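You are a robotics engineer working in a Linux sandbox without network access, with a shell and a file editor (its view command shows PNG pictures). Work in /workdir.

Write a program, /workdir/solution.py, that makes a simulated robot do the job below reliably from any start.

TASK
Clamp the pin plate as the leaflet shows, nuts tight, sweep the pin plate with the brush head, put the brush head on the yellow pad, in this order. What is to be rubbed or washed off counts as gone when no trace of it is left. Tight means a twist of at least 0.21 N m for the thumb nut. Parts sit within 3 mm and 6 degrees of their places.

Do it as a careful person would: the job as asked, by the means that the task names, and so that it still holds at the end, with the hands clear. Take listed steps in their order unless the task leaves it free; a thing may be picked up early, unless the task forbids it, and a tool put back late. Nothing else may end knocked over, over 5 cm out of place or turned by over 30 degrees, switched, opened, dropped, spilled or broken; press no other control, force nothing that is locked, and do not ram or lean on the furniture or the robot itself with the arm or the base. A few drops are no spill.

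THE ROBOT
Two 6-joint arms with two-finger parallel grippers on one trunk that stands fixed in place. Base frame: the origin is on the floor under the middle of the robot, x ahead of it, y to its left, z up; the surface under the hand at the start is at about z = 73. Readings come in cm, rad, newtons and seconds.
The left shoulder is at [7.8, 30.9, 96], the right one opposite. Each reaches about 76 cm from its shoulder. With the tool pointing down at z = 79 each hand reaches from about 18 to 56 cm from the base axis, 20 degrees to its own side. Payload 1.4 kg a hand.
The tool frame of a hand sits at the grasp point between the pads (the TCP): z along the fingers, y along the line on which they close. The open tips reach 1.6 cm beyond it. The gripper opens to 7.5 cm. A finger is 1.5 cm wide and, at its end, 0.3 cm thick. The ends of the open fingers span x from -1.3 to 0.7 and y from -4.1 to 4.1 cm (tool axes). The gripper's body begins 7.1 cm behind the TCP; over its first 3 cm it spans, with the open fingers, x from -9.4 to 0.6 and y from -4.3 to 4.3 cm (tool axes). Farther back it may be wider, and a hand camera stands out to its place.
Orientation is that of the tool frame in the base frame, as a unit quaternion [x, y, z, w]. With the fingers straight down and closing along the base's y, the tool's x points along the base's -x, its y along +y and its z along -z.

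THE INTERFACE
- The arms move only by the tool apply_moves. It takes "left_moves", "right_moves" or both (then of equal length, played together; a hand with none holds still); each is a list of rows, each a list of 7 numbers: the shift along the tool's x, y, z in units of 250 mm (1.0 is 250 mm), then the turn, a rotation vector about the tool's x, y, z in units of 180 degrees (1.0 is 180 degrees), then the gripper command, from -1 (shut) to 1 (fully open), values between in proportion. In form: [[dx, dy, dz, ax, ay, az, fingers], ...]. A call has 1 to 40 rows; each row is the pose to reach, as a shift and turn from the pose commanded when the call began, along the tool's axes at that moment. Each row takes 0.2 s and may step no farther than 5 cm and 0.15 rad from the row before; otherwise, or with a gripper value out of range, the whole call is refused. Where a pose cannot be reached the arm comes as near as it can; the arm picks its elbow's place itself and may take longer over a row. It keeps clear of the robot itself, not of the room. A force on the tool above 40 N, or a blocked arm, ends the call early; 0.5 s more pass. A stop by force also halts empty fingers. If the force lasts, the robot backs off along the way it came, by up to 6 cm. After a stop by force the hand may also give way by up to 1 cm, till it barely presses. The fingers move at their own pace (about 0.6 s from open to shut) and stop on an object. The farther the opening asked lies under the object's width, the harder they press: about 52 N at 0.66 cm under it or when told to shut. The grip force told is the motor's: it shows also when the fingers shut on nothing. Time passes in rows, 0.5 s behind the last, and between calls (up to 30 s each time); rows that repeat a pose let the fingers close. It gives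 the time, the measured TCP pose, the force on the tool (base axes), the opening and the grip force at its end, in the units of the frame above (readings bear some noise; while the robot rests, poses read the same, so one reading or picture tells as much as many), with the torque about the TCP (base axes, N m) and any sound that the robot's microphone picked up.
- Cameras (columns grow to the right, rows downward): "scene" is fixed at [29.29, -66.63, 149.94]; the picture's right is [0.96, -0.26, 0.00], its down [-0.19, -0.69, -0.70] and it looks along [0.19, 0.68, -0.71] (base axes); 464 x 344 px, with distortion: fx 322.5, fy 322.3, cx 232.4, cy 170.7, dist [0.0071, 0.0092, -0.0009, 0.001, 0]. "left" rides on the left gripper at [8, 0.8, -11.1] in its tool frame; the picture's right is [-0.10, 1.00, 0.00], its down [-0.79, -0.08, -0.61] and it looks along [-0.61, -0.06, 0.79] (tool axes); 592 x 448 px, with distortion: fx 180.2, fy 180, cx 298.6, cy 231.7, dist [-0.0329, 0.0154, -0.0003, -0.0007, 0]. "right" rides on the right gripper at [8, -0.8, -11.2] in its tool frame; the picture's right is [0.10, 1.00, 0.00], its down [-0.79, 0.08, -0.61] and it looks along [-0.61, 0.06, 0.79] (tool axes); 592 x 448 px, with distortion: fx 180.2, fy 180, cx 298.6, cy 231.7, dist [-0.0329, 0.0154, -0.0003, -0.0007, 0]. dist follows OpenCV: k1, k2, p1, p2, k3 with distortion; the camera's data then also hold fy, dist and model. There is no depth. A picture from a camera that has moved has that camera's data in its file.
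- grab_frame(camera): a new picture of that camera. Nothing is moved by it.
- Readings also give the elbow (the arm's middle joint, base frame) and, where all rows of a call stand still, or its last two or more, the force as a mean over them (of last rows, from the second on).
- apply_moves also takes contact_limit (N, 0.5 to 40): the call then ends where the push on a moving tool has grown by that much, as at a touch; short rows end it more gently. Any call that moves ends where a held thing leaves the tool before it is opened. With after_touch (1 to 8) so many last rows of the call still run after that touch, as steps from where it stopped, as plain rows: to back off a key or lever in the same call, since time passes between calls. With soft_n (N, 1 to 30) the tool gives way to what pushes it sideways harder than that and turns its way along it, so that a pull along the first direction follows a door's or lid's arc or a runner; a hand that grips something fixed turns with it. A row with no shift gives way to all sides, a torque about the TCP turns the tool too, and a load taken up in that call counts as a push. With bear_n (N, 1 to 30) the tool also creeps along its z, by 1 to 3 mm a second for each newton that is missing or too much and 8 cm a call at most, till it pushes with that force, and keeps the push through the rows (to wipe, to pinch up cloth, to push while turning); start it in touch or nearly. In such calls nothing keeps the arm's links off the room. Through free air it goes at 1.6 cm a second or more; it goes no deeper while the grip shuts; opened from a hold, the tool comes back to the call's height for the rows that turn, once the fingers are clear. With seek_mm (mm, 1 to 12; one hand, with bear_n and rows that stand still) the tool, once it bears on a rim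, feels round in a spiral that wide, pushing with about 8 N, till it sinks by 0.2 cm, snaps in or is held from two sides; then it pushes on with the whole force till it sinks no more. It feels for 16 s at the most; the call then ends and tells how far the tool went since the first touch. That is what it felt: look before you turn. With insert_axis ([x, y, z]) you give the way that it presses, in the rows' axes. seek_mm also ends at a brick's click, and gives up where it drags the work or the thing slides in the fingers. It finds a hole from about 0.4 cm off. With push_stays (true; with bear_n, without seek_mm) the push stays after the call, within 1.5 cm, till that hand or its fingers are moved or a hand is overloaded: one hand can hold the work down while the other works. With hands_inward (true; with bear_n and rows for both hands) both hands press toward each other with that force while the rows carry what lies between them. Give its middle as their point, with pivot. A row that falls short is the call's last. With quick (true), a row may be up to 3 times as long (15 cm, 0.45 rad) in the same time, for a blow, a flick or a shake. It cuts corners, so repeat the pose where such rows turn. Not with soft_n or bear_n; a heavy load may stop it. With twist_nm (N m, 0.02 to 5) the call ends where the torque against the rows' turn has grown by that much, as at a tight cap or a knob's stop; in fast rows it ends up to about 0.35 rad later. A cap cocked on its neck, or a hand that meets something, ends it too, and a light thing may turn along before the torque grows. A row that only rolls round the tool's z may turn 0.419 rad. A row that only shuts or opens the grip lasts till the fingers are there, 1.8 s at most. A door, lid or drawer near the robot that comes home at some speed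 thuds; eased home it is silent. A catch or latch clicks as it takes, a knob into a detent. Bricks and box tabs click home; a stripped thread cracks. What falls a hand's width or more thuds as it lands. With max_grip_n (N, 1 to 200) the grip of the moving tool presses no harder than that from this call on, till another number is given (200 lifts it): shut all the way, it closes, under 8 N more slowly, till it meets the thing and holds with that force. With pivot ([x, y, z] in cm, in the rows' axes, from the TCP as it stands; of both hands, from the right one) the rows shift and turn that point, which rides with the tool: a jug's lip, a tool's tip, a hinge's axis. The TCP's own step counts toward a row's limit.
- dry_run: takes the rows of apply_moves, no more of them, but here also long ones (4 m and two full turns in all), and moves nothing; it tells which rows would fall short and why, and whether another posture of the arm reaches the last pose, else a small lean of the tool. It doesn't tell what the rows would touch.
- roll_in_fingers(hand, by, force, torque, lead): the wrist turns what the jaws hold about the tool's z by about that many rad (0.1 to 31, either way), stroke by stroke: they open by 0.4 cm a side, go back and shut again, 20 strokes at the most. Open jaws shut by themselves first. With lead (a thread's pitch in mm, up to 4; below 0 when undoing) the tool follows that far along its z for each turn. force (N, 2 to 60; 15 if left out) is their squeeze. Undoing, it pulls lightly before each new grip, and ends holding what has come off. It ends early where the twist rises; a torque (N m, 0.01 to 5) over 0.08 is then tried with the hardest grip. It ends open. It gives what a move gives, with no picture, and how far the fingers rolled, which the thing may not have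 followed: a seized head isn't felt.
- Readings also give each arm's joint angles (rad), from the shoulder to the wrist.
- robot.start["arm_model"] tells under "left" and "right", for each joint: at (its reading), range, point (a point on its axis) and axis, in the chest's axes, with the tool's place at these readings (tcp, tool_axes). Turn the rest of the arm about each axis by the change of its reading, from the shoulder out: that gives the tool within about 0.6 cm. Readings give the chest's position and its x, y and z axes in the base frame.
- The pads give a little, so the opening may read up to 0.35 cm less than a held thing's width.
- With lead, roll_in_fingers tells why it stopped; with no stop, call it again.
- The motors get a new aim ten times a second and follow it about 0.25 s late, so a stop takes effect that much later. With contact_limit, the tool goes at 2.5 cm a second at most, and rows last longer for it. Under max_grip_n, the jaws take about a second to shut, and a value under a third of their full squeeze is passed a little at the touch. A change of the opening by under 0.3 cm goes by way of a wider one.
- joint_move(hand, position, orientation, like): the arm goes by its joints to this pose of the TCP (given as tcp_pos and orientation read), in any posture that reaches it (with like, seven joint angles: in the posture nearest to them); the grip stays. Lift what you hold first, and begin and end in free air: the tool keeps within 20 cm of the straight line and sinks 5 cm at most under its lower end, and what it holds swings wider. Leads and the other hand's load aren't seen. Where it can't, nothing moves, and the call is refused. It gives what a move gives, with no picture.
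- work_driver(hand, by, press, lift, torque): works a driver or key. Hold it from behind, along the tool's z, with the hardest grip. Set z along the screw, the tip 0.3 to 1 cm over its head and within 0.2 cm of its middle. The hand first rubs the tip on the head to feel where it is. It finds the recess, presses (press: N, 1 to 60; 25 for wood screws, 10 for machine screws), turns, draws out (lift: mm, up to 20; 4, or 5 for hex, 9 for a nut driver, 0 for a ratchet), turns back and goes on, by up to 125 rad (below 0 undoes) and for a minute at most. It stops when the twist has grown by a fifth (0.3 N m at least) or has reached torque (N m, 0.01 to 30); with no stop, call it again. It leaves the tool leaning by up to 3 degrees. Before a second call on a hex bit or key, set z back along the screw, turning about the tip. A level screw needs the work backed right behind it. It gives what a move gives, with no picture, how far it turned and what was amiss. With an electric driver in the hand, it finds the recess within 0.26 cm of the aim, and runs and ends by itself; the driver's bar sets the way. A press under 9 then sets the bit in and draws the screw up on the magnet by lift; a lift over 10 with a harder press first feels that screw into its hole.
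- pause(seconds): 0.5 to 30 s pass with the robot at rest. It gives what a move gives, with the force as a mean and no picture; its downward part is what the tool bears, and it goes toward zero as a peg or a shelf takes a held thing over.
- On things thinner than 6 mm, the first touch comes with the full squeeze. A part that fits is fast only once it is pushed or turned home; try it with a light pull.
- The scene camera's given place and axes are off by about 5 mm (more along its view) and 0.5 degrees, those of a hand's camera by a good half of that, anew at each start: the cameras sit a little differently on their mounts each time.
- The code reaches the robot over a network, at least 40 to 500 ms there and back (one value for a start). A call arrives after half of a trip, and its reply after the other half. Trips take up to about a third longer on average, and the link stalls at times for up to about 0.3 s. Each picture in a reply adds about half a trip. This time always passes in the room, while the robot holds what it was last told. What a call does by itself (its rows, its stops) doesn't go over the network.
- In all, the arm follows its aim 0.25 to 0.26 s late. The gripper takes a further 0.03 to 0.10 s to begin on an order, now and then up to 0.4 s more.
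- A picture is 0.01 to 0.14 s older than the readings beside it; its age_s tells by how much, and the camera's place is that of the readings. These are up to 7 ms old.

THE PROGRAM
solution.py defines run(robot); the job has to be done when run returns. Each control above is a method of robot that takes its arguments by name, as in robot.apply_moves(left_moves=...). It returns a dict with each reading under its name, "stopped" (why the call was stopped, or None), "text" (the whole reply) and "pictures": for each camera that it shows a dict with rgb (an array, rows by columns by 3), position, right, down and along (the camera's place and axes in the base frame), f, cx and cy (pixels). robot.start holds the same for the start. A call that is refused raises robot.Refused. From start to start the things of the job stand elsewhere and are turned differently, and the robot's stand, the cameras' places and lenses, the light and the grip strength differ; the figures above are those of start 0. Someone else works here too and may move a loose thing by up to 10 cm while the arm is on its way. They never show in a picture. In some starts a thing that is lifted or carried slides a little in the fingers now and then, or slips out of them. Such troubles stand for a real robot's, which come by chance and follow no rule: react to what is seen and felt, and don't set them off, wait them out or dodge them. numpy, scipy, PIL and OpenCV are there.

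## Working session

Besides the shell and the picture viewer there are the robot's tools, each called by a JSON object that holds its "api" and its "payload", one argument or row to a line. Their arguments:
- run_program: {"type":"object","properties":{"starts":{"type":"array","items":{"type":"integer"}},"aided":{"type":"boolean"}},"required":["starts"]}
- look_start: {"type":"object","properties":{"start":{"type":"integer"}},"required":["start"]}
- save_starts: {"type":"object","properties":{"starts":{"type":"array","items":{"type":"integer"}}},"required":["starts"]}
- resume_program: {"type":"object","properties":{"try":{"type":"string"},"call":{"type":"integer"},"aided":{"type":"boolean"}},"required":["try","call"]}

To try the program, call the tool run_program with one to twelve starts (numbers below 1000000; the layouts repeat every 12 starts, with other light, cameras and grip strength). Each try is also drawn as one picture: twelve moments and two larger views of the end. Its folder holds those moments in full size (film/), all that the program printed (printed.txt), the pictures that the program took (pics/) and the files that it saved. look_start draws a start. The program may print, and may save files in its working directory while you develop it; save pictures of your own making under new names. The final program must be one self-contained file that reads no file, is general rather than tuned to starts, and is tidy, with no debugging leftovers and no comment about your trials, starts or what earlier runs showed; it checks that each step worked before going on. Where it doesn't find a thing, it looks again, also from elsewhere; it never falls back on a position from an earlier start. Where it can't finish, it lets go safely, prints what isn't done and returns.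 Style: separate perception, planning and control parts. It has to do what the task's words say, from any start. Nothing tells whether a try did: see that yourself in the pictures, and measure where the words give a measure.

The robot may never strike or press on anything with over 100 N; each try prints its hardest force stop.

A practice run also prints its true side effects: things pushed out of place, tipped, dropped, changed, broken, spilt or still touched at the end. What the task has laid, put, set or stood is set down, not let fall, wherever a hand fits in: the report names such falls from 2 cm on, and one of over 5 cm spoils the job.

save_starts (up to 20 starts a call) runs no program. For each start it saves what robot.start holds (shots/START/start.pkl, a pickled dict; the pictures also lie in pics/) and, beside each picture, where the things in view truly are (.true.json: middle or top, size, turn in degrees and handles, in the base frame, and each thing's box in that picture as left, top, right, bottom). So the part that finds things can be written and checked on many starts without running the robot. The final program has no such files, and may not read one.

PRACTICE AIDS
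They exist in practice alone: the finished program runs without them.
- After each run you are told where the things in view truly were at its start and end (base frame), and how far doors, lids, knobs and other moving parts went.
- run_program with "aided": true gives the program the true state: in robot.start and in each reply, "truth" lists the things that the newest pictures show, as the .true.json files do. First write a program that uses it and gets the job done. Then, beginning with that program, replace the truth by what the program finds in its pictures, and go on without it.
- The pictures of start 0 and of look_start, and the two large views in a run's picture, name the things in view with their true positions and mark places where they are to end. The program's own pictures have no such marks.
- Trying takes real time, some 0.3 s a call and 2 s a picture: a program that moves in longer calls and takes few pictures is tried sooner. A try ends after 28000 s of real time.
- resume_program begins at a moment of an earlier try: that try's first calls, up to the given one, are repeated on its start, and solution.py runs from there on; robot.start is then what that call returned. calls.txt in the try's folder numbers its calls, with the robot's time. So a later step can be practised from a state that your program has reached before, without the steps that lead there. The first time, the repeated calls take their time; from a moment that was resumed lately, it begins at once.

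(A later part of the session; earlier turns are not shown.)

```bash
cd /workdir/dev; cat src/40_view.py
```

```text
# --------------------------------------------------------------------------------------
# Perception: pictures, edges, and where the camera is on the bench.
# --------------------------------------------------------------------------------------

EDGE_NOISE = 0.5


class View:
    """One picture, with its lens and the camera's pose."""

    def __init__(self, picture, pose=None):
        self.image = cv2.GaussianBlur(np.asarray(picture["rgb"], np.float32), (0, 0), 0.5)
        self.size = np.array(self.image.shape[1::-1])
        self.focal = np.array([picture["f"], picture.get("fy", picture["f"])])
        self.centre = np.array([picture["cx"], picture["cy"]])
        self.lens = picture.get("dist", (0.0,) * 5)
        axes = np.array([picture["right"], picture["down"], picture["along"]], float).T
        self.pose = make_pose(picture["position"], axes) if pose is None else pose
        self.covered = np.zeros(self.image.shape[:2], np.uint8)
        self.backdrop = []

    @property
    def eye(self):
        return self.pose[:3, 3]

    def colours(self):
        return Colours(self)

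    def project(self, points):
        """Pixels of points; those behind the camera land far outside the picture."""
        local = (points - self.eye) @ self.pose[:3, :3]
        flat = local[..., :2] / np.maximum(local[..., 2:], 0.05)
        flat /= np.maximum(length(flat)[..., None] / 6, 1)
        x, y = flat[..., 0], flat[..., 1]
        k1, k2, p1, p2, _ = self.lens
        r2 = np.minimum(x * x + y * y, 6.0)
        gain = 1 + k1 * r2 + k2 * r2 * r2
        bent = [x * gain + 2 * p1 * x * y + p2 * (r2 + 2 * x * x),
                y * gain + 2 * p2 * x * y + p1 * (r2 + 2 * y * y)]
        return np.stack(bent, -1) * self.focal + self.centre

    def sample(self, image, pixels, mode=cv2.INTER_LINEAR):
        flat = np.asarray(pixels, np.float32).reshape(-1, 2)
        padded = np.zeros(((len(flat) // 1024 + 1) * 1024, 2), np.float32)
        padded[:len(flat)] = flat
        values = cv2.remap(image, padded.reshape(-1, 1024, 2), None, mode, borderMode=cv2.BORDER_REPLICATE)
        return values.reshape(len(padded), -1)[:len(flat)].reshape(np.shape(pixels)[:-1] + image.shape[2:])

    def mask(self, pieces, margin):
        """The pixels that convex pieces cover, widened by a margin."""
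        mask = np.zeros(self.image.shape[:2], np.uint8)
        for piece in pieces:
            if ((piece - self.eye) @ self.pose[:3, 2]).max() > 0.5:
                hull = cv2.convexHull(self.project(piece).astype(np.float32))
                cv2.fillConvexPoly(mask, np.round(hull * 8).astype(np.int32), 1, shift=3)
        return cv2.dilate(mask, np.ones((2 * margin + 1,) * 2, np.uint8))

    def shows(self, points, covered):
        """Which points lie in the picture, outside a mask, and not behind the base or a rack."""
        pixels = self.project(points)
        seen = ((pixels > 2) & (pixels < self.size - 3)).all(-1)
        seen &= self.sample(covered, pixels, cv2.INTER_NEAREST) == 0
        toward = self.eye - points + 1e-9
        for block in BLOCKS:
            low = (np.r_[np.subtract(block.centre, block.half) + 0.05, 0] - points) / toward
            high = (np.r_[np.add(block.centre, block.half) - 0.05, block.top - 0.05] - points) / toward
            enter, leave = np.minimum(low, high).max(-1), np.maximum(low, high).min(-1)
            seen &= (enter > leave) | (leave < 0) | (enter > 1)
        return seen

    def gradients(self, points, normals):
        """How far each point's pixel moves along its normal for each cm that the point moves."""
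        moved = self.project(points[:, None] + 0.001 * np.eye(3)) - self.project(points)[:, None]
        return (moved * normals[:, None]).sum(-1) / 0.001


def picture_shift(before, after):
    """How far (pixels) most of what two pictures show has moved between them."""
    before, after = (cv2.GaussianBlur(cv2.cvtColor(np.asarray(picture["rgb"], np.uint8), cv2.COLOR_RGB2GRAY), (0, 0), 1)
                     for picture in (before, after))
    spots = cv2.goodFeaturesToTrack(before, 80, 0.02, 12)
    return 0.0 if spots is None else np.median(length(cv2.calcOpticalFlowPyrLK(before, after, spots, None)[0] - spots))


@dataclass
class Edges:
    """Model points, each matched with an edge in a view."""
    view: View
    points: np.ndarray
    normals: np.ndarray
    pixels: np.ndarray
    sought: int

    def misses(self, points):
        return ((self.pixels - self.view.project(points)) * self.normals).sum(1)

    def equations(self, points, origin, width):
        """Robust normal equations for a step (shift, turn about origin) of the points."""
        misses = self.misses(points)
        slopes = self.view.gradients(points, self.normals)
        slopes = np.c_[slopes, np.cross(points - origin, slopes)]
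        weights = 1 / (1 + (misses / width) ** 2) ** 2 / max(EDGE_NOISE, width / 2) ** 2
        return slopes.T @ (slopes * weights[:, None]), slopes.T @ (weights * misses)


def find_edges(view, image, points, normals, mix, reach, least):
    """Looks along each normal for the steepest fall of image * mix, which is 1 across a full edge."""
    pixels = view.project(points)
    steps = np.arange(-reach - 1, reach + 1.1, 0.5)
    across = normals[:, ::-1] * (1, -1)
    grid = (pixels[:, None, None] + steps[:, None, None] * normals[:, None, None]
            + np.array([-0.8, 0.0, 0.8])[:, None] * across[:, None, None])
    values = view.sample(image, grid, cv2.INTER_CUBIC).reshape(grid.shape[:3] + (mix.shape[1],))
    profile = (values.mean(2) * mix[:, None]).sum(2)
    fall, steps = profile[:, :-2] - profile[:, 2:], steps[1:-1]
    best = np.argmax(fall[:, 1:-1] * np.exp(-0.5 * (steps[1:-1] / reach) ** 2), 1) + 1
    before, peak, after = (fall[np.arange(len(fall)), best + k] for k in (-1, 0, 1))
    offset = steps[best] + 0.25 * np.clip((before - after) / np.minimum(before - 2 * peak + after, -1e-6), -1, 1)
    found = (peak > least) & (peak >= before) & (peak >= after)
    return Edges(view, points[found], normals[found], (pixels + offset[:, None] * normals)[found], len(points))


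def colour_mix(inside, outside):
    """Channel weights that tell two colours apart, relying more on hue than on brightness."""
    level = (inside + outside) / 2 + 10.0
    contrast = (inside - outside) / level
    mix = contrast - 0.7 * contrast.mean(-1, keepdims=True)
    return mix / level / ((mix * contrast).sum(-1, keepdims=True) + 1e-3)


def image_normals(view, points, tangents):
    along = unit(view.project(points + 0.01 * tangents) - view.project(points))
    return along[:, ::-1] * (-1, 1)


def match_bench(view, covered, reach):
    points, outward, inside, outside, walled = BENCH_EDGES
    wall_seen = walled & (((view.eye - points) * outward).sum(1) > 0)
    outside = np.where(wall_seen[:, None], COLOURS["shade"], outside)
    use = view.shows(points, covered)
    if reach > 4:
        use &= inside.sum(1) != sum(COLOURS["hole"])
    normals = image_normals(view, points[use], np.cross(UP, outward[use]))
    return find_edges(view, view.image, points[use], normals, colour_mix(inside[use], outside[use]), reach, 0.08)


def track_bench(view, covered, expected, spread, reaches):
    """Moves the view's pose till the bench's edges fit. Returns the share that fit and their information."""
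    prior = np.linalg.inv(spread)
    for reach in reaches:
        edges = match_bench(view, covered, reach)
        for width in 0.6 * reach / np.array([1.0, 1.5, 2.0]):
            information, pull = edges.equations(edges.points, view.eye, max(width, 0.5))
            step = np.linalg.solve(information + prior, prior @ step_between(view.pose, expected) - pull)
            view.pose = nudged(view.pose, step)
    fitting = (np.abs(edges.misses(edges.points)) < 1).sum()
    return fitting / max(edges.sought, 50), information


def locate_bench(views):
    """The bench frame in the robot's frame, from the blue and yellow hues of views placed in the latter."""
    def hue(colour):
        return np.clip(np.log((colour[..., 2] + 8.0) / (colour[..., 0] + 8.0)), -0.9, 0.7).astype(np.float32)

    def grid(xs, ys):
        return np.stack(np.meshgrid(np.arange(*xs, 0.5), np.arange(*ys, 0.5), indexing="ij"), -1)

    cells = grid((10, 90), (-80, 80))
    cells = np.dstack([cells, np.full(cells.shape[:2], TABLE_HEIGHT + MAT_TOP)])
    hues = np.array([hue(np.array(COLOURS[patch.colour])) for patch in PATCHES])
    best = (-np.inf, None)
    overheads = []
    for view in views:
        pixels = view.project(cells)
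        seen = ((pixels > 0) & (pixels < view.size - 1)).all(-1) & (view.sample(view.covered, pixels) == 0)
        seen_hue = hue(view.sample(view.image, pixels))
        overheads.append((seen_hue - np.mean(seen_hue[seen])) * seen)
    overhead = np.sum(overheads, 0).astype(np.float32)
    for yaw in np.radians(np.arange(-30, 31, 2)):
        model = hues[patch_at(grid((-22, 22), (-48, 48)) @ turn("z", yaw)[:2, :2])]
        _, score, _, (column, row) = cv2.minMaxLoc(cv2.matchTemplate(overhead, model, cv2.TM_CCOEFF_NORMED))
        if score > best[0]:
            best = (score, shift(*(cells[row, column, :2] + (22, 48)), TABLE_HEIGHT) @ turn("z", yaw))
    return best[1]


class ArmModel:
    """A Kalman filter for where an arm truly is on the bench, given what its motors read.

    It holds the base's place, the joints' zero errors, their sag under load, what is left over
    near the last posture seen, and the camera's place on its mount.
    """

    BASE, ZERO, SAG, NEAR, MOUNT = (slice(6 * k, 6 * k + 6) for k in range(5))
    NEAR_SPREAD = np.radians([0.06, 0.06, 0.08, 0.12, 0.15, 0.15])

    def __init__(self, side, bench):
        self.side, self.base, self.load = side, inverse(bench), 0.0
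        self.anchor, self.calibrations = np.zeros(6), 0
        self.state = np.zeros(30)
        self.state[self.SAG] = np.radians([0, 0.04, 0.15, 0.6, 1.7, 0])
        self.spread = np.diag(np.r_[1.5, 1.5, 0.7, 0.015, 0.015, 0.03, [0.03] * 6,
                                    np.radians([0.01, 0.1, 0.2, 0.5, 0.8, 0.01]), self.NEAR_SPREAD,
                                    [0.16] * 3, [0.005] * 3] ** 2)
        along = np.r_[CAMERA_MOUNT[side][:3, 2], 0, 0, 0]
        self.spread[self.MOUNT, self.MOUNT] += 0.35 ** 2 * np.outer(along, along)

    def nearness(self, joints):
        return np.exp(-0.5 * np.sum((joints - self.anchor) ** 2, -1, keepdims=True) / 0.45 ** 2)

    def torques(self, joints):
        return gravity_torques(joint_frames(self.side, joints), self.load)

    def joint_errors(self, joints):
        return (self.state[self.ZERO] + self.state[self.SAG] * self.torques(joints)
                + self.state[self.NEAR] * self.nearness(joints))

    def placed_base(self):
        foot = shift(*ARM_FOOT[self.side])
        return nudged(self.base @ foot, self.state[self.BASE]) @ inverse(foot)

    def shoulder(self):
        return place(self.placed_base(), ARM_FOOT[self.side])

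    def mount(self):
        return nudged(CAMERA_MOUNT[self.side], self.state[self.MOUNT])

    def frames(self, joints):
        """The true joint and tool frames on the bench when the motors read these angles."""
        base = self.placed_base()
        return [base @ frame for frame in joint_frames(self.side, joints + self.joint_errors(joints))]

    def tool(self, reading):
        return self.frames(joints_for(self.side, reading))[6]

    def joints_at(self, tool, rounds=3):
        """What the motors read when the tool truly has a pose on the bench."""
        true = joints_for(self.side, inverse(self.placed_base()) @ tool)
        joints = true - self.joint_errors(self.anchor)
        for _ in range(rounds):
            joints = true - self.joint_errors(joints)
        return joints

    def joints_near(self, tools):
        """Joint readings for a row of tool poses. Where one is out of reach, its height is kept before all else."""
        low, high, weights = JOINT_LOW + 0.025, JOINT_HIGH - 0.025, np.array([1, 1, 3, 15, 15, 15])
        joints = self.joints_at(tools, rounds=2)
        beyond, joints = slack_of(joints) < 0.025, np.clip(joints, low, high)
        for _ in range(10 if beyond.any() else 0):
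            near, frames = joints[beyond], self.frames(joints[beyond])
            (axes, points), tcp = joint_axes(frames), frames[6][:, :3, 3]
            miss = np.c_[tools[beyond, :3, 3] - tcp, vector_of(tools[beyond] @ inverse(frames[6]))] * weights
            slopes = np.concatenate([np.cross(axes, tcp[:, None] - points), axes], -1) * weights
            push = (slopes * miss[:, None]).sum(-1)
            free = np.where(push < 0, near > low, near < high)
            slopes = slopes * free[..., None]
            step = np.linalg.solve(slopes @ np.swapaxes(slopes, 1, 2) + 30 * np.eye(6), (push * free)[..., None])
            joints[beyond] = np.clip(near + step[..., 0], low, high)
        return joints

    def reading_for(self, tool):
        return joint_frames(self.side, self.joints_at(tool))[6]

    def expect(self, reading):
        """The camera's pose at a reading, its covariance, and its slopes by the state."""
        joints = joints_for(self.side, reading)
        kept = np.ones(30)
        kept[self.NEAR] = self.nearness(joints)
        self.anchor, self.state = joints, self.state * kept
        self.spread *= np.outer(kept, kept)
        self.spread[self.NEAR, self.NEAR] += np.diag((1.1 - kept[self.NEAR] ** 2) * self.NEAR_SPREAD ** 2)
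        frames, torques = self.frames(joints), self.torques(joints)
        camera = frames[6] @ self.mount()
        axes, points = joint_axes(frames)
        by_joint = np.r_[np.cross(axes, camera[:3, 3] - points).T, axes.T]
        by_base = np.eye(6)
        by_base[:3, 3:] = np.cross(np.eye(3), camera[:3, 3] - points[0]).T
        slopes = np.c_[by_base, by_joint, by_joint * torques, by_joint, np.kron(np.eye(2), frames[6][:3, :3])]
        return camera, slopes @ self.spread @ slopes.T, slopes

    def learn(self, slopes, step, information):
        """Takes in a fitted step of a quantity with these slopes, and the information behind the fit."""
        spread = slopes @ self.spread @ slopes.T
        gain = self.spread @ slopes.T
        self.state = self.state + gain @ np.linalg.solve(spread, step)
        self.spread = self.spread - gain @ information @ np.linalg.solve(np.eye(6) + spread @ information, gain.T)
        self.spread = (self.spread + self.spread.T) / 2

    def calibrate(self, view, opening):
        """Learns where the camera sits on its mount from the outline of the empty fingers."""
        expected = view.pose = self.mount()
        prior = np.linalg.inv(self.spread[self.MOUNT, self.MOUNT])
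        light = np.log(view.image.sum(2) + 20)
        for reach in (12, 4, 3, 2, 1.5, 1.5):
            points, normals = silhouette(view, finger_pieces(opening, FINGER_OUTLINE), 2.0)
            points, normals = points[points[:, 2] > -4.5], normals[points[:, 2] > -4.5]
            pixels = view.project(points)
            if reach > 4:
                shifts = np.array(list(itertools.product(range(-reach, reach + 1), repeat=2)))
                rise = (view.sample(light, pixels + shifts[:, None] + 1.5 * normals)
                        - view.sample(light, pixels + shifts[:, None] - 1.5 * normals))
                best = shifts[np.clip(rise, -0.5, 0.5).mean(1).argmax()]
                view.pose = view.pose @ shift(*(-best * length(view.eye) / view.focal))
                continue
            inside = np.median(view.sample(view.image, pixels - 4 * normals), 0).sum()
            outside = view.sample(view.image, pixels + (reach + 1) * normals).sum(1)
            clear = outside > 1.6 * inside
            mix = np.ones(3) / (inside - outside[clear, None])
            edges = find_edges(view, view.image, points[clear], normals[clear], mix, reach, 0.12)
            for _ in range(2):
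                information, pull = edges.equations(edges.points, view.eye, 0.4 * reach)
                pull = prior @ step_between(view.pose, expected) - pull
                view.pose = nudged(view.pose, np.linalg.solve(information + prior, pull))
        if (np.abs(edges.misses(edges.points)) < 0.6).sum() > 0.5 * len(points):
            self.learn(np.eye(30)[self.MOUNT], step_between(expected, view.pose), information)
            self.calibrations += 1

    def register(self, view, reading, clutter):
        """Gives the view its true pose and learns from it. Tells whether the bench was recognised."""
        expected, spread, slopes = self.expect(reading)
        view.pose = expected
        covered = view.covered | view.mask(clutter, 2)
        doubt = 2.5 * view.focal[0] * np.sqrt(np.trace(spread[:3, :3]) / 20 ** 2 + np.trace(spread[3:, 3:]))
        tries = [(np.zeros(6), min(doubt, 20))] + [(np.zeros(6), 20)]
        tries += [(np.r_[0, 0, 0, 0.06 * sign * axis], 14) for axis in np.eye(3) for sign in (-1, 1)]
        fits = []
        for start, reach in tries:
            view.pose = nudged(expected, start)
            reaches = [r for r in (20, 14, 9, 6) if r <= reach] + [4, 2.5, 1.5]
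            share, information = track_bench(view, covered, expected, spread, reaches)
            step = step_between(expected, view.pose)
            surprise = np.sqrt(abs(step @ np.linalg.solve(np.eye(6) + information @ spread, information @ step)))
            fits.append((share - 0.015 * surprise, share, surprise, step, information))
            if fits[-1][0] > 0.55:
                break
        _, share, surprise, step, information = max(fits, key=first)
        view.share, view.surprise = share, surprise  #D
        view.pose = expected
        if share < 0.35:
            return False
        if surprise > 10:
            note("   surprise", round(share, 2), step=step)  #D
            self.spread[self.NEAR, self.NEAR] += np.diag(2 * self.NEAR_SPREAD ** 2)
            return False
        view.pose = nudged(expected, step)
        self.learn(slopes, step, information)
        return True
```

```bash
cd /workdir/dev; cat src/42_outline.py src/44_colour.py src/46_detect.py
```

```text
def silhouette(view, pieces, spacing=1.5):
    """Points on the outline of a union of convex pieces, and its outward normals in the picture."""
    hulls, points, normals, owners = [], [], [], []
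    for k, piece in enumerate(pieces):
        pixels = view.project(piece)
        order = cv2.convexHull(pixels.astype(np.float32), returnPoints=False)[:, 0]
        following = np.roll(order, -1)
        sides = pixels[following] - pixels[order]
        outward = unit(sides[:, ::-1] * (1, -1))
        hulls.append((outward, (outward * pixels[order]).sum(1)))
        ends = np.r_[0, np.cumsum(length(sides))]
        count = int(np.clip(ends[-1] / spacing, 8, 150))
        walked = np.interp((np.arange(count) + 0.5) * ends[-1] / count, ends, np.arange(len(ends)))
        side = np.minimum(walked.astype(int), len(order) - 1)
        share = (walked - side)[:, None]
        points.append(piece[order[side]] * (1 - share) + piece[following[side]] * share)
        normals.append(outward[side])
        owners.append(np.full(count, k))
    points, normals, owners = np.vstack(points), np.vstack(normals), np.concatenate(owners)
    probes = view.project(points) + 1.0 * normals
    free = np.ones(len(points), bool)
    for k, (outward, limits) in enumerate(hulls):
        free &= (owners == k) | ((probes @ outward.T - limits).max(1) > 0)
    return points[free], normals[free]


def match_outline(view, points, normals, reach, depth=2.0):
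    """Edges near an outline, between the colours that the picture has on its two sides."""
    pixels = view.project(points)
    inside = view.sample(view.image, pixels - depth * normals)
    outside = view.sample(view.image, pixels + (reach + 1) * normals)
    clear = length((inside - outside) / (inside + outside + 20)) > 0.08
    mix = colour_mix(inside[clear], outside[clear])
    return find_edges(view, view.image, points[clear], normals[clear], mix, reach, 0.15)


def match_tint(view, kind, points, normals, reach):
    """Edges near an outline at which the evidence for a part's tints ends."""
    evidence = functools.reduce(np.maximum, [view.colours.evidence(tint) for tint in kind.filling])
    return find_edges(view, evidence, points, normals, np.full((len(points), 1), 0.5), reach, 0.12)


def fit_outline(kind, expected, spread, sights, reaches=(2, 1.5, 1), by_tint=False):
    """The pose at which a part's outline fits views, each given with the mask of what hides the part."""
    pose, prior = expected, np.linalg.inv(spread)
    for reach in reaches:
        matches = []
        for view, covered in sights:
            points, normals = silhouette(view, kind.solid(pose))
            seen = view.shows(points, covered)
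            if by_tint:
                matches.append(match_tint(view, kind, points[seen], normals[seen], reach))
            else:
                matches.append(match_outline(view, points[seen], normals[seen], reach, 1.5))
        matched_at = inverse(pose)
        for _ in range(2):
            information, pull = prior, prior @ step_between(pose, expected)
            for edges in matches:
                equations = edges.equations(place(pose @ matched_at, edges.points), pose[:3, 3], 0.5 * reach)
                information, pull = information + equations[0], pull + equations[1]
            pose = nudged(pose, np.linalg.solve(information, pull))
        if kind.round:
            pose = nudged(expected, np.r_[(pose - expected)[:3, 3], vector_between(expected[:3, 2], pose[:3, 2])])
    return pose


def outline_agreement(kind, pose, sights):
    """The share of a part's outline that runs along edges of the pictures."""
    total, weight = 0.0, 1.0
    for view, covered in sights:
        points, normals = silhouette(view, kind.solid(pose), 1.0)
        seen = view.shows(points, covered)
        edges = match_outline(view, points[seen], normals[seen], 1.5, 1.5)
        total, weight = total + np.exp(-2 * edges.misses(edges.points) ** 2).sum(), weight + seen.sum()
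    return total / weight


# --------------------------------------------------------------------------------------
# Perception: colours, and what speaks for a part at each pixel.
# --------------------------------------------------------------------------------------

# Middle and spread of each tint as log(red / green), log(blue / green) and log brightness.
TINTS = {
    "mat": ((-0.29, 0.07, 4.48), (0.045, 0.03, 0.2)), "wood": ((0.14, -0.31, 4.74), (0.04, 0.05, 0.2)),
    "sheet": ((-0.41, -0.22, 4.42), (0.05, 0.05, 0.2)), "pad": ((0.12, -1.1, 4.72), (0.035, 0.17, 0.13)),
    "steel": ((-0.04, -0.02, 4.78), (0.03, 0.03, 0.22)), "white": ((-0.02, -0.06, 5.14), (0.03, 0.03, 0.17)),
    "hole": ((-0.03, -0.04, 3.9), (0.06, 0.06, 0.5)), "ring": ((0.12, -0.6, 4.4), (0.08, 0.25, 0.45)),
    "grey": ((-0.04, -0.03, 4.35), (0.06, 0.06, 0.65)), "black": ((-0.04, -0.03, 3.5), (0.1, 0.1, 0.4)),
    "slate": ((-0.06, -0.09, 4.1), (0.06, 0.05, 0.5)), "bright": ((-0.04, -0.02, 5.1), (0.035, 0.035, 0.38)),
    "brass": ((0.17, -0.75, 4.3), (0.09, 0.22, 0.42)), "orange": ((0.34, -0.8, 4.25), (0.06, 0.22, 0.34)),
    "red": ((0.92, -0.1, 3.9), (0.22, 0.12, 0.38)), "green": ((-0.77, -0.52, 3.85), (0.13, 0.1, 0.4)),
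    "collar": ((0.32, -0.7, 4.3), (0.06, 0.22, 0.34)),
    "blue": ((-0.38, 0.52, 4.3), (0.09, 0.09, 0.42)), "sheen": ((-0.04, -0.02, 4.25), (0.06, 0.06, 0.27)),
}
PART_TINTS = ("grey", "black", "brass", "orange", "red", "green", "blue")
MAT_RGB = (62.0, 86.0, 93.0)


@functools.lru_cache
def pixel_rays(size, focal, centre, lens):
    """The direction of each pixel in the camera's axes."""
    pixels = np.stack(np.meshgrid(*map(np.arange, size)), -1).astype(np.float32)
    matrix = np.array([[focal[0], 0, centre[0]], [0, focal[1], centre[1]], [0, 0, 1]])
    flat = cv2.undistortPointsIter(pixels.reshape(-1, 1, 2), matrix, np.array(lens), None, None, (1, 25, 0))
    return unit(np.dstack([flat.reshape(pixels.shape), np.ones(size[::-1])]))


def bare_bench(view):
    """For each pixel, the number of the tint that the bench and its fitted parts show there, and the distance."""
    rays = pixel_rays(*map(tuple, (view.size, view.focal, view.centre, view.lens))) @ view.pose[:3, :3].T
    fall = np.maximum(-rays[..., 2], 1e-3)
    grey = list(TINTS).index("grey")
    tints = np.array([list(TINTS).index(patch.colour) for patch in PATCHES])
    tops = np.array([patch.top for patch in PATCHES])
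    expected, distance = np.full(fall.shape, grey), view.eye[2] / fall
    for level in (0.0, MAT.top, 1.4, RACK_TOP, 2.7, 3.3, BASE_TOP):
        depth = (view.eye[2] - level) / fall
        points = view.eye + rays * depth[..., None]
        patch = PATCH_MAP[Relief.cells(points)]
        hit = tops[patch] > level - 0.01 if level else TABLE.covers(points)
        expected[hit] = np.where(tops[patch[hit]] < level + 0.11, tints[patch[hit]], grey)
        distance[hit] = depth[hit]
    for part in sorted(view.backdrop, key=lambda part: part.pose[2, 3]):
        expected[view.mask(part.solid, 0) > 0] = list(TINTS).index(part.kind.tints[-1])
    return expected, distance.astype(np.float32)


def colour_features(rgb):
    logs = np.log(np.asarray(rgb, np.float32) + 12)
    return np.stack([logs[..., 0] - logs[..., 1], logs[..., 2] - logs[..., 1], logs.mean(-1)], -1)


def tint_rgb(tint):
    red, blue, light = TINTS[tint][0]
    return (np.exp(np.array([red, 0, blue]) + light - (red + blue) / 3) - 12).astype(np.float32)


def density(features, middle, spread):
    misses = features - np.float32(middle)
    base = 1 + (misses * misses) @ np.float32(0.2 / np.square(spread))
    return np.float32(0.07 / np.prod(spread)) / (base * base) ** 2


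class Colours:
    """A view's colours, balanced on the mat, set against what the bare bench would show."""

    def __init__(self, view):
        expected, self.depth = bare_bench(view)
        on_mat = (expected == list(TINTS).index("mat")) & (view.covered == 0) & (self.depth < 60)
        on_mat &= length(colour_features(view.image)[..., :2] - TINTS["mat"][0][:2]) < 0.18
        self.image = view.image
        self.gain = np.float32(MAT_RGB / np.median(view.image[on_mat], 0) if on_mat.sum() > 300 else 1)
        features, bare = colour_features(self.image * self.gain), np.array([tint_rgb(tint) for tint in TINTS])[expected]
        self.bare = cv2.GaussianBlur(np.rint(bare).astype(np.uint8), (0, 0), 1.2)
        border = np.minimum(np.abs(self.bare - np.rint(bare)).max(2) / 3, 1)
        self.rest = 0.15 * sum(density(features, *TINTS[tint]) for tint in PART_TINTS) / len(PART_TINTS) + 0.01
        self.rest += border * density(features, colour_features(self.bare), (0.1, 0.16, 0.22))
        for number in np.unique(expected):
            self.rest += cv2.blur((expected == number).astype(np.float32), (3, 3)) * density(features, *list(TINTS.values())[number])
        self.recent = {}

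    def likeness(self, tint):
        """How like a tint each pixel is. A part's rim blurs into the bench, and black steel mirrors it."""
        features, bare, (middle, spread) = colour_features(self.image * self.gain), np.float32(self.bare), TINTS[tint]
        total = density(features, middle, spread)
        for share, weight in ((0.78, 0.3), (0.55, 0.1)):
            blurred = colour_features(share * tint_rgb(tint) + (1 - share) * bare)
            total += weight * density(features, blurred, np.maximum(np.multiply(spread, (0.8, 0.9, 0.55)), (0, 0.18, 0)))
        if tint == "black":
            total += 0.15 * density(features, *TINTS["sheen"]) + 0.4 * density(features, colour_features(0.18 * bare), (0.08, 0.2, 0.25))
        return total

    def evidence(self, tint):
        """From -1 where a pixel surely is not of a part with this tint, to 1 where it surely is."""
        if tint not in self.recent:
            likeness = self.likeness(tint)
            self.recent = dict([*self.recent.items()][-2:] + [(tint, (likeness - self.rest) / (likeness + self.rest))])
        return self.recent[tint]


# --------------------------------------------------------------------------------------
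# Perception: finding the parts.
# --------------------------------------------------------------------------------------

def resting_turns(kind):
    """The ways in which a part can lie on a level surface."""
    turns = [np.eye(4), turn("y" if kind.round else "x", np.pi / 2)]
    if kind in (BUTTON, STOP, NUT):
        turns.append(turn("y", np.pi))
    return np.array(turns)


def seated(kind, hole):
    """The pose of a peg whose stem is in a hole."""
    return shift(*hole, FLOOR.at(hole) - STEM + kind.half[2])


def doubt(across, height, tilt, heading):
    """The covariance of a pose from its standard deviations in bench axes."""
    return np.diag(np.square([across, across, height, tilt, tilt, heading]))


class Search:
    """Looks for parts in a set of views. Parts that are known hide what lies behind them."""

    def __init__(self, views, support, clutter=None, known=(), leniency=0.0):
        self.views, self.support, self.clutter, self.leniency = views, support, clutter or support, leniency
        self.hidden = [view.covered.copy() for view in views]
        self.random = np.random.default_rng(0)
        for part in known:
            self.explain(part)

    def explain(self, part):
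        self.clutter = self.clutter.covered_with(part.solid)
        for view, hidden in zip(self.views, self.hidden):
            hidden |= view.mask(part.solid, 1)

    def votes(self, points, tint):
        """The views' mean evidence that points lie inside something of a tint."""
        total, weight = np.zeros(points.shape[:-1]), np.full(points.shape[:-1], 0.15)
        for view, hidden in zip(self.views, self.hidden):
            pixels, distance = view.project(points), length(points - view.eye)
            layers = np.dstack([view.colours.evidence(tint), view.colours.depth, hidden])
            evidence, depth, covered = np.moveaxis(view.sample(layers, pixels), -1, 0)
            seen = ((pixels > 0) & (pixels < view.size - 1)).all(-1) & (covered < 0.5) & (distance < depth + 0.5)
            share = seen * np.minimum(1, (28 / distance) ** 2)
            total, weight = total + share * evidence, weight + share
        return total / weight

    def spots(self, kind, allowed, count):
        """The places where most speaks for the part's tint."""
        places = Relief.PLACES[::3, ::3]
        use = allowed[::3, ::3]
        levels = np.arange(0.3, min(2 * kind.radius, 3.5), 0.7)
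        points = np.c_[places[use], self.support.at(places[use])] + levels[:, None, None] * UP
        score = np.zeros(use.shape, np.float32)
        score[use] = np.maximum(self.votes(points, kind.tints[-1]) - 0.1, 0).sum(0) / len(levels)
        score = cv2.GaussianBlur(score, (0, 0), 1.2 * kind.half[1]) - 0.7 * cv2.GaussianBlur(score, (0, 0), 3 * kind.radius)
        spots = []
        while len(spots) < count and score.max() > 0.02:
            spots.append(places[np.unravel_index(score.argmax(), score.shape)])
            score[length(places - spots[-1]) < kind.radius] = 0
        return spots

    def uneven(self, spot, radius):
        """Whether there is anything near a spot that a part could lean on."""
        around = np.linspace(0.6, 1, 5)[:, None, None] * ring(radius, 0)[:, :2]
        return np.ptp(self.clutter.at(spot + around)) > 0.3

    def rough_poses(self, kind, spot):
        """Unlike poses near a spot that fill the most votes, each with whether the part lies level."""
        cell, reach = max(0.2, kind.radius / 18), kind.radius + max(1.0, 0.7 * kind.radius)
        low = np.r_[spot - reach, self.support.at(spot) - 0.8]
        shape = np.ceil(np.array([2 * reach, 2 * reach, min(2 * kind.radius + 1.6, 11)]) / cell).astype(int)
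        grid = low + cell * np.moveaxis(np.indices(shape), 0, -1)
        volumes = {tint: self.votes(grid, tint) for tint in kind.filling}

        def rated(poses):
            poses[..., 2, 3] -= self.support.gap(poses, kind.rim)
            score = 0
            for tint, points in kind.filling.items():
                index = np.clip(np.rint((place(poses, points) - low) / cell).astype(int), 0, shape - 1)
                score = score + volumes[tint][tuple(np.moveaxis(index, -1, 0))].mean(-1)
            return score / len(volumes)

        def climbed(poses, freedom):
            for scale in np.geomspace(1, 0.08, 18):
                steps = self.random.normal(size=(len(poses), 9, 5)) * scale * 0.35
                steps[:, 0] = 0
                trials = np.repeat(poses[:, None], 9, 1)
                trials[..., :2, 3] += steps[..., :2] * kind.radius
                turns = Rotation.from_rotvec((steps[..., 2:] * freedom).reshape(-1, 3)).as_matrix()
                trials[..., :3, :3] = turns.reshape(-1, 9, 3, 3) @ trials[..., :3, :3]
                scores = rated(trials)
                poses = trials[np.arange(len(poses)), scores.argmax(1)]
            return poses, scores.max(1)

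        def best_unlike(poses, scores, count):
            kept = []
            for k in np.argsort(-scores):
                if len(kept) < count and scores[k] > 0 and not any(alike(kind, poses[k], other) for other in kept):
                    kept.append(poses[k])
            return kept

        guesses = [(seated(kind, hole), True) for hole in SOCKETS.get(kind, ()) if length(spot - hole) < 1.5]
        seeds = []
        for rest in resting_turns(kind):
            upright = kind.round and abs(rest[2, 2]) > 0.5
            poses, scores = climbed(shift(*spot) @ turn("z", np.arange(4 if upright else 12) * np.pi / 6) @ rest, (0, 0, 1))
            guesses += [(pose, True) for pose in best_unlike(poses, scores, 1 if upright else 2)]
            seeds += list(poses)
        if kind is WASHER and length(spot - WASHER_STANDS).min() < 1.6:
            guesses.append((shift(*min(WASHER_STANDS, key=lambda stand: length(spot - stand)), STAND_TOP + kind.half[2]), True))
        if guesses and self.uneven(spot, kind.radius + 1):
            if not kind.round:
                seeds += list(guesses[0][0] @ turn("x", np.arange(24) * np.pi / 12))
            guesses += [(pose, False) for pose in best_unlike(*climbed(np.array(seeds), (1, 1, 1)), 2 if kind.round else 3)]
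        return guesses

    def sights(self, kind, pose, count=6):
        """The nearest views that show most of a part, each with the mask of what hides it."""
        points = place(pose, kind.rim)
        sights = [(view, hidden) for view, hidden in zip(self.views, self.hidden) if view.shows(points, hidden).mean() > 0.45]
        return sorted(sights, key=lambda sight: length(sight[0].eye - pose[:3, 3]))[:count]

    def refined(self, kind, pose, level):
        """The pose fitted to the part's outline, first by its tint and then by the picture's edges."""
        sights = self.sights(kind, pose)
        across = 0.12 * max(2.5, kind.radius)
        spread = doubt(across, 0.01, 0.002, 0.3) if level else doubt(across, across / 3, 0.12, 0.3)
        pose = fit_outline(kind, pose, spread, sights, (5, 3), by_tint=True)
        gap = self.support.gap(pose, kind.rim)
        if level and abs(gap) < 1:
            pose = shift(z=-gap) @ pose
        return fit_outline(kind, pose, spread, sights, (2.5, 1.5, 1))

    def rating(self, kind, pose):
        """How well the part's tints fill its outline and end there: 1 at best, 0 or less if it is not there."""
        total, weight = 0.0, 0.2
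        for view, hidden in self.sights(kind, pose, 8):
            solid = kind.solid(pose)
            whole = view.mask(solid, 0)
            left, top, width, height = cv2.boundingRect(whole)
            window = np.s_[max(top - 6, 0):top + height + 6, max(left - 6, 0):left + width + 6]
            filled = np.full(whole[window].shape, -1.0)
            for piece, tint in zip(solid, kind.tints):
                filled = np.where(view.mask([piece], 0)[window], np.maximum(filled, view.colours.evidence(tint)[window]), filled)
            free = (hidden[window] == 0) & (view.colours.depth[window] > length(view.eye - pose[:3, 3]) - kind.radius)
            distance = cv2.distanceTransform(1 - whole[window], cv2.DIST_L2, 3)
            within, around = free & (distance == 0), free & (distance > 1.5) & (distance < 5)
            if within.any() and around.any():
                spill = np.maximum(view.colours.evidence(kind.tints[-1])[window][around], 0).mean()
                share = min(1, (28 / length(view.eye - pose[:3, 3])) ** 2) * within.sum() / whole.sum()
                inward = np.minimum(cv2.distanceTransform(whole[window], cv2.DIST_L2, 3), 2.5) - 0.7
                total, weight = total + share * (np.average(filled[within], weights=inward[within]) - spill), weight + share
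        return total / weight

    def propped(self, kind, pose):
        """Whether something could hold up the raised side of a tilted part."""
        points = place(pose, kind.rim)
        props = self.clutter.at(points[:, None] + ring(0.35, 0, 8)).max(1)
        lowest = np.average(points, 0, np.exp((points[:, 2].min() - points[:, 2]) / 0.03))
        raised = (points - pose[:3, 3]) @ unit((pose[:3, 3] - lowest) * (1, 1, 0)) > 0
        return (raised & (props > points[:, 2] - 0.2) & (props > self.support.at(lowest) + 0.2)).any()

    def best_of(self, kind, guesses):
        """The best merit and pose that guesses lead to. A level pose is preferred."""
        def judged(pose, level):
            pose = self.refined(kind, pose, level)
            if kind is WASHER and not level and length(pose[:2, 3] - WASHER_STANDS).min() < 0.6:
                pose, level = self.refined(kind, shift(*pose[:2, 3], STAND_TOP + kind.half[2]), True), True
            merit = self.rating(kind, pose) + outline_agreement(kind, pose, self.sights(kind, pose))
            if not level and self.support.gap(pose, kind.rim) < -0.25:
                merit -= 0.5
            return merit - (0 if level else 0.12 if self.propped(kind, pose) else 0.4), pose

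        best = max([judged(*guess) for guess in guesses], key=first, default=(-1, None))
        if best[0] > 0.2 and self.uneven(best[1][:2, 3], kind.radius + 0.5):
            return max(best, judged(best[1], False), key=first)
        return best

    def right_way_round(self, kind, pose):
        """The pose with a two-faced part's z up, and with a strap's x toward its end hole."""
        if (kind.reversible or kind is PLATE) and pose[2, 2] < 0:
            pose = pose @ turn("x", np.pi)
        if kind is STRAP:
            holes = np.vstack([ring(0.2, kind.half[2], 6) + (*hole, 0) for hole in (STRAP_STUD_HOLE, STRAP_HEEL_HOLE)])
            return min(pose, pose @ turn("z", np.pi), key=lambda way: self.votes(place(way, holes), "blue").sum())
        return pose

    def accepts(self, kind, merit, pose):
        return merit > 0.6 - self.leniency and self.rating(kind, pose) > 0.15 - self.leniency

    def find(self, kind, count, region, handicap):
        """Finds up to so many parts of a kind in a region. A pose's handicap counts against it among its rivals."""
        allowed = region & (Relief(self.clutter.heights - self.support.heights).widened(0.5).heights < 0.1)
        finds, sure = [], []
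        for tried, spot in enumerate(self.spots(kind, allowed, count + 10)):
            if tried > count + 1 and len(sure) >= count:
                break
            merit, pose = self.best_of(kind, self.rough_poses(kind, spot))
            if self.accepts(kind, merit, pose) and allowed[Relief.cells(pose[:3, 3])]:
                finds.append((merit - handicap(kind, pose), merit, pose))
                if finds[-1][0] > 1 and all(length(pose[:3, 3] - other[:3, 3]) > kind.width for other in sure):
                    sure.append(pose)
        parts = []
        for rank, merit, pose in sorted(finds, key=first, reverse=True):
            if len(parts) < count and np.isfinite(rank) and self.accepts(kind, merit, pose):
                parts.append(Part(kind, self.right_way_round(kind, pose)))
                self.explain(parts[-1])
                parts[-1].merit = merit  #D
        return parts


def alike(kind, pose, other):
    """Whether two poses of a part look much the same."""
    cosines = (pose[:3, :3] * other[:3, :3]).sum(0)
    upright = abs(cosines[2]) if kind.reversible or kind is PLATE else cosines[2]
    return length(pose[:3, 3] - other[:3, 3]) < 0.3 * kind.radius and upright > 0.9 and (kind.round or abs(cosines[0]) > 0.9)


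def find_furnishings(views):
    """The leaflet and the tray as convex pieces, from the grey places of the table."""
    places = Relief.PLACES[::3, ::3]
    grey = Search(views, FLOOR).votes(np.dstack([places, FLOOR.at(places)]), "grey").astype(np.float32)
    offsets = np.moveaxis(np.indices((101, 141)), 0, -1) * 3 * Relief.CELL - np.array([50, 70]) * 3 * Relief.CELL
    best = (-np.inf, None)
    for yaw in np.radians(np.arange(-30, 31)):
        back, along = np.moveaxis(offsets @ turn("z", yaw)[:2, :2], -1, 0)
        footprint = (back > 0) & (back < 5) & (np.abs(along) < LEAFLET_WIDTH / 2)
        border = (back > -3) & (back < 5) & (np.abs(along) < LEAFLET_WIDTH / 2 + 3)
        score = cv2.filter2D(grey, -1, (2.0 * footprint - border).astype(np.float32)) * (places[..., 0] > 14)
        if score.max() > best[0]:
            best = (score.max(), shift(*places[np.unravel_index(score.argmax(), score.shape)]) @ turn("z", yaw))
    side = (-LEAFLET_WIDTH / 2 - 0.5, LEAFLET_WIDTH / 2 + 0.5)
    leaflet = place(best[1], np.vstack([corners((-0.3, 18), side, [0]), corners((12.5, 18), side, [27])]))
    beside = (grey > 0.5) & (places[..., 1] < -MAT.half[1]) & (np.abs(places[..., 0]) < 20)
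    tray = places[cv2.morphologyEx(beside.astype(np.uint8), cv2.MORPH_OPEN, np.ones((12, 12), np.uint8)) > 0]
    if not len(tray):
        return [leaflet]
    return [leaflet, corners(*zip(tray.min(0) - 0.3, tray.max(0) + 0.3), (0, TRAY_TOP))]
```

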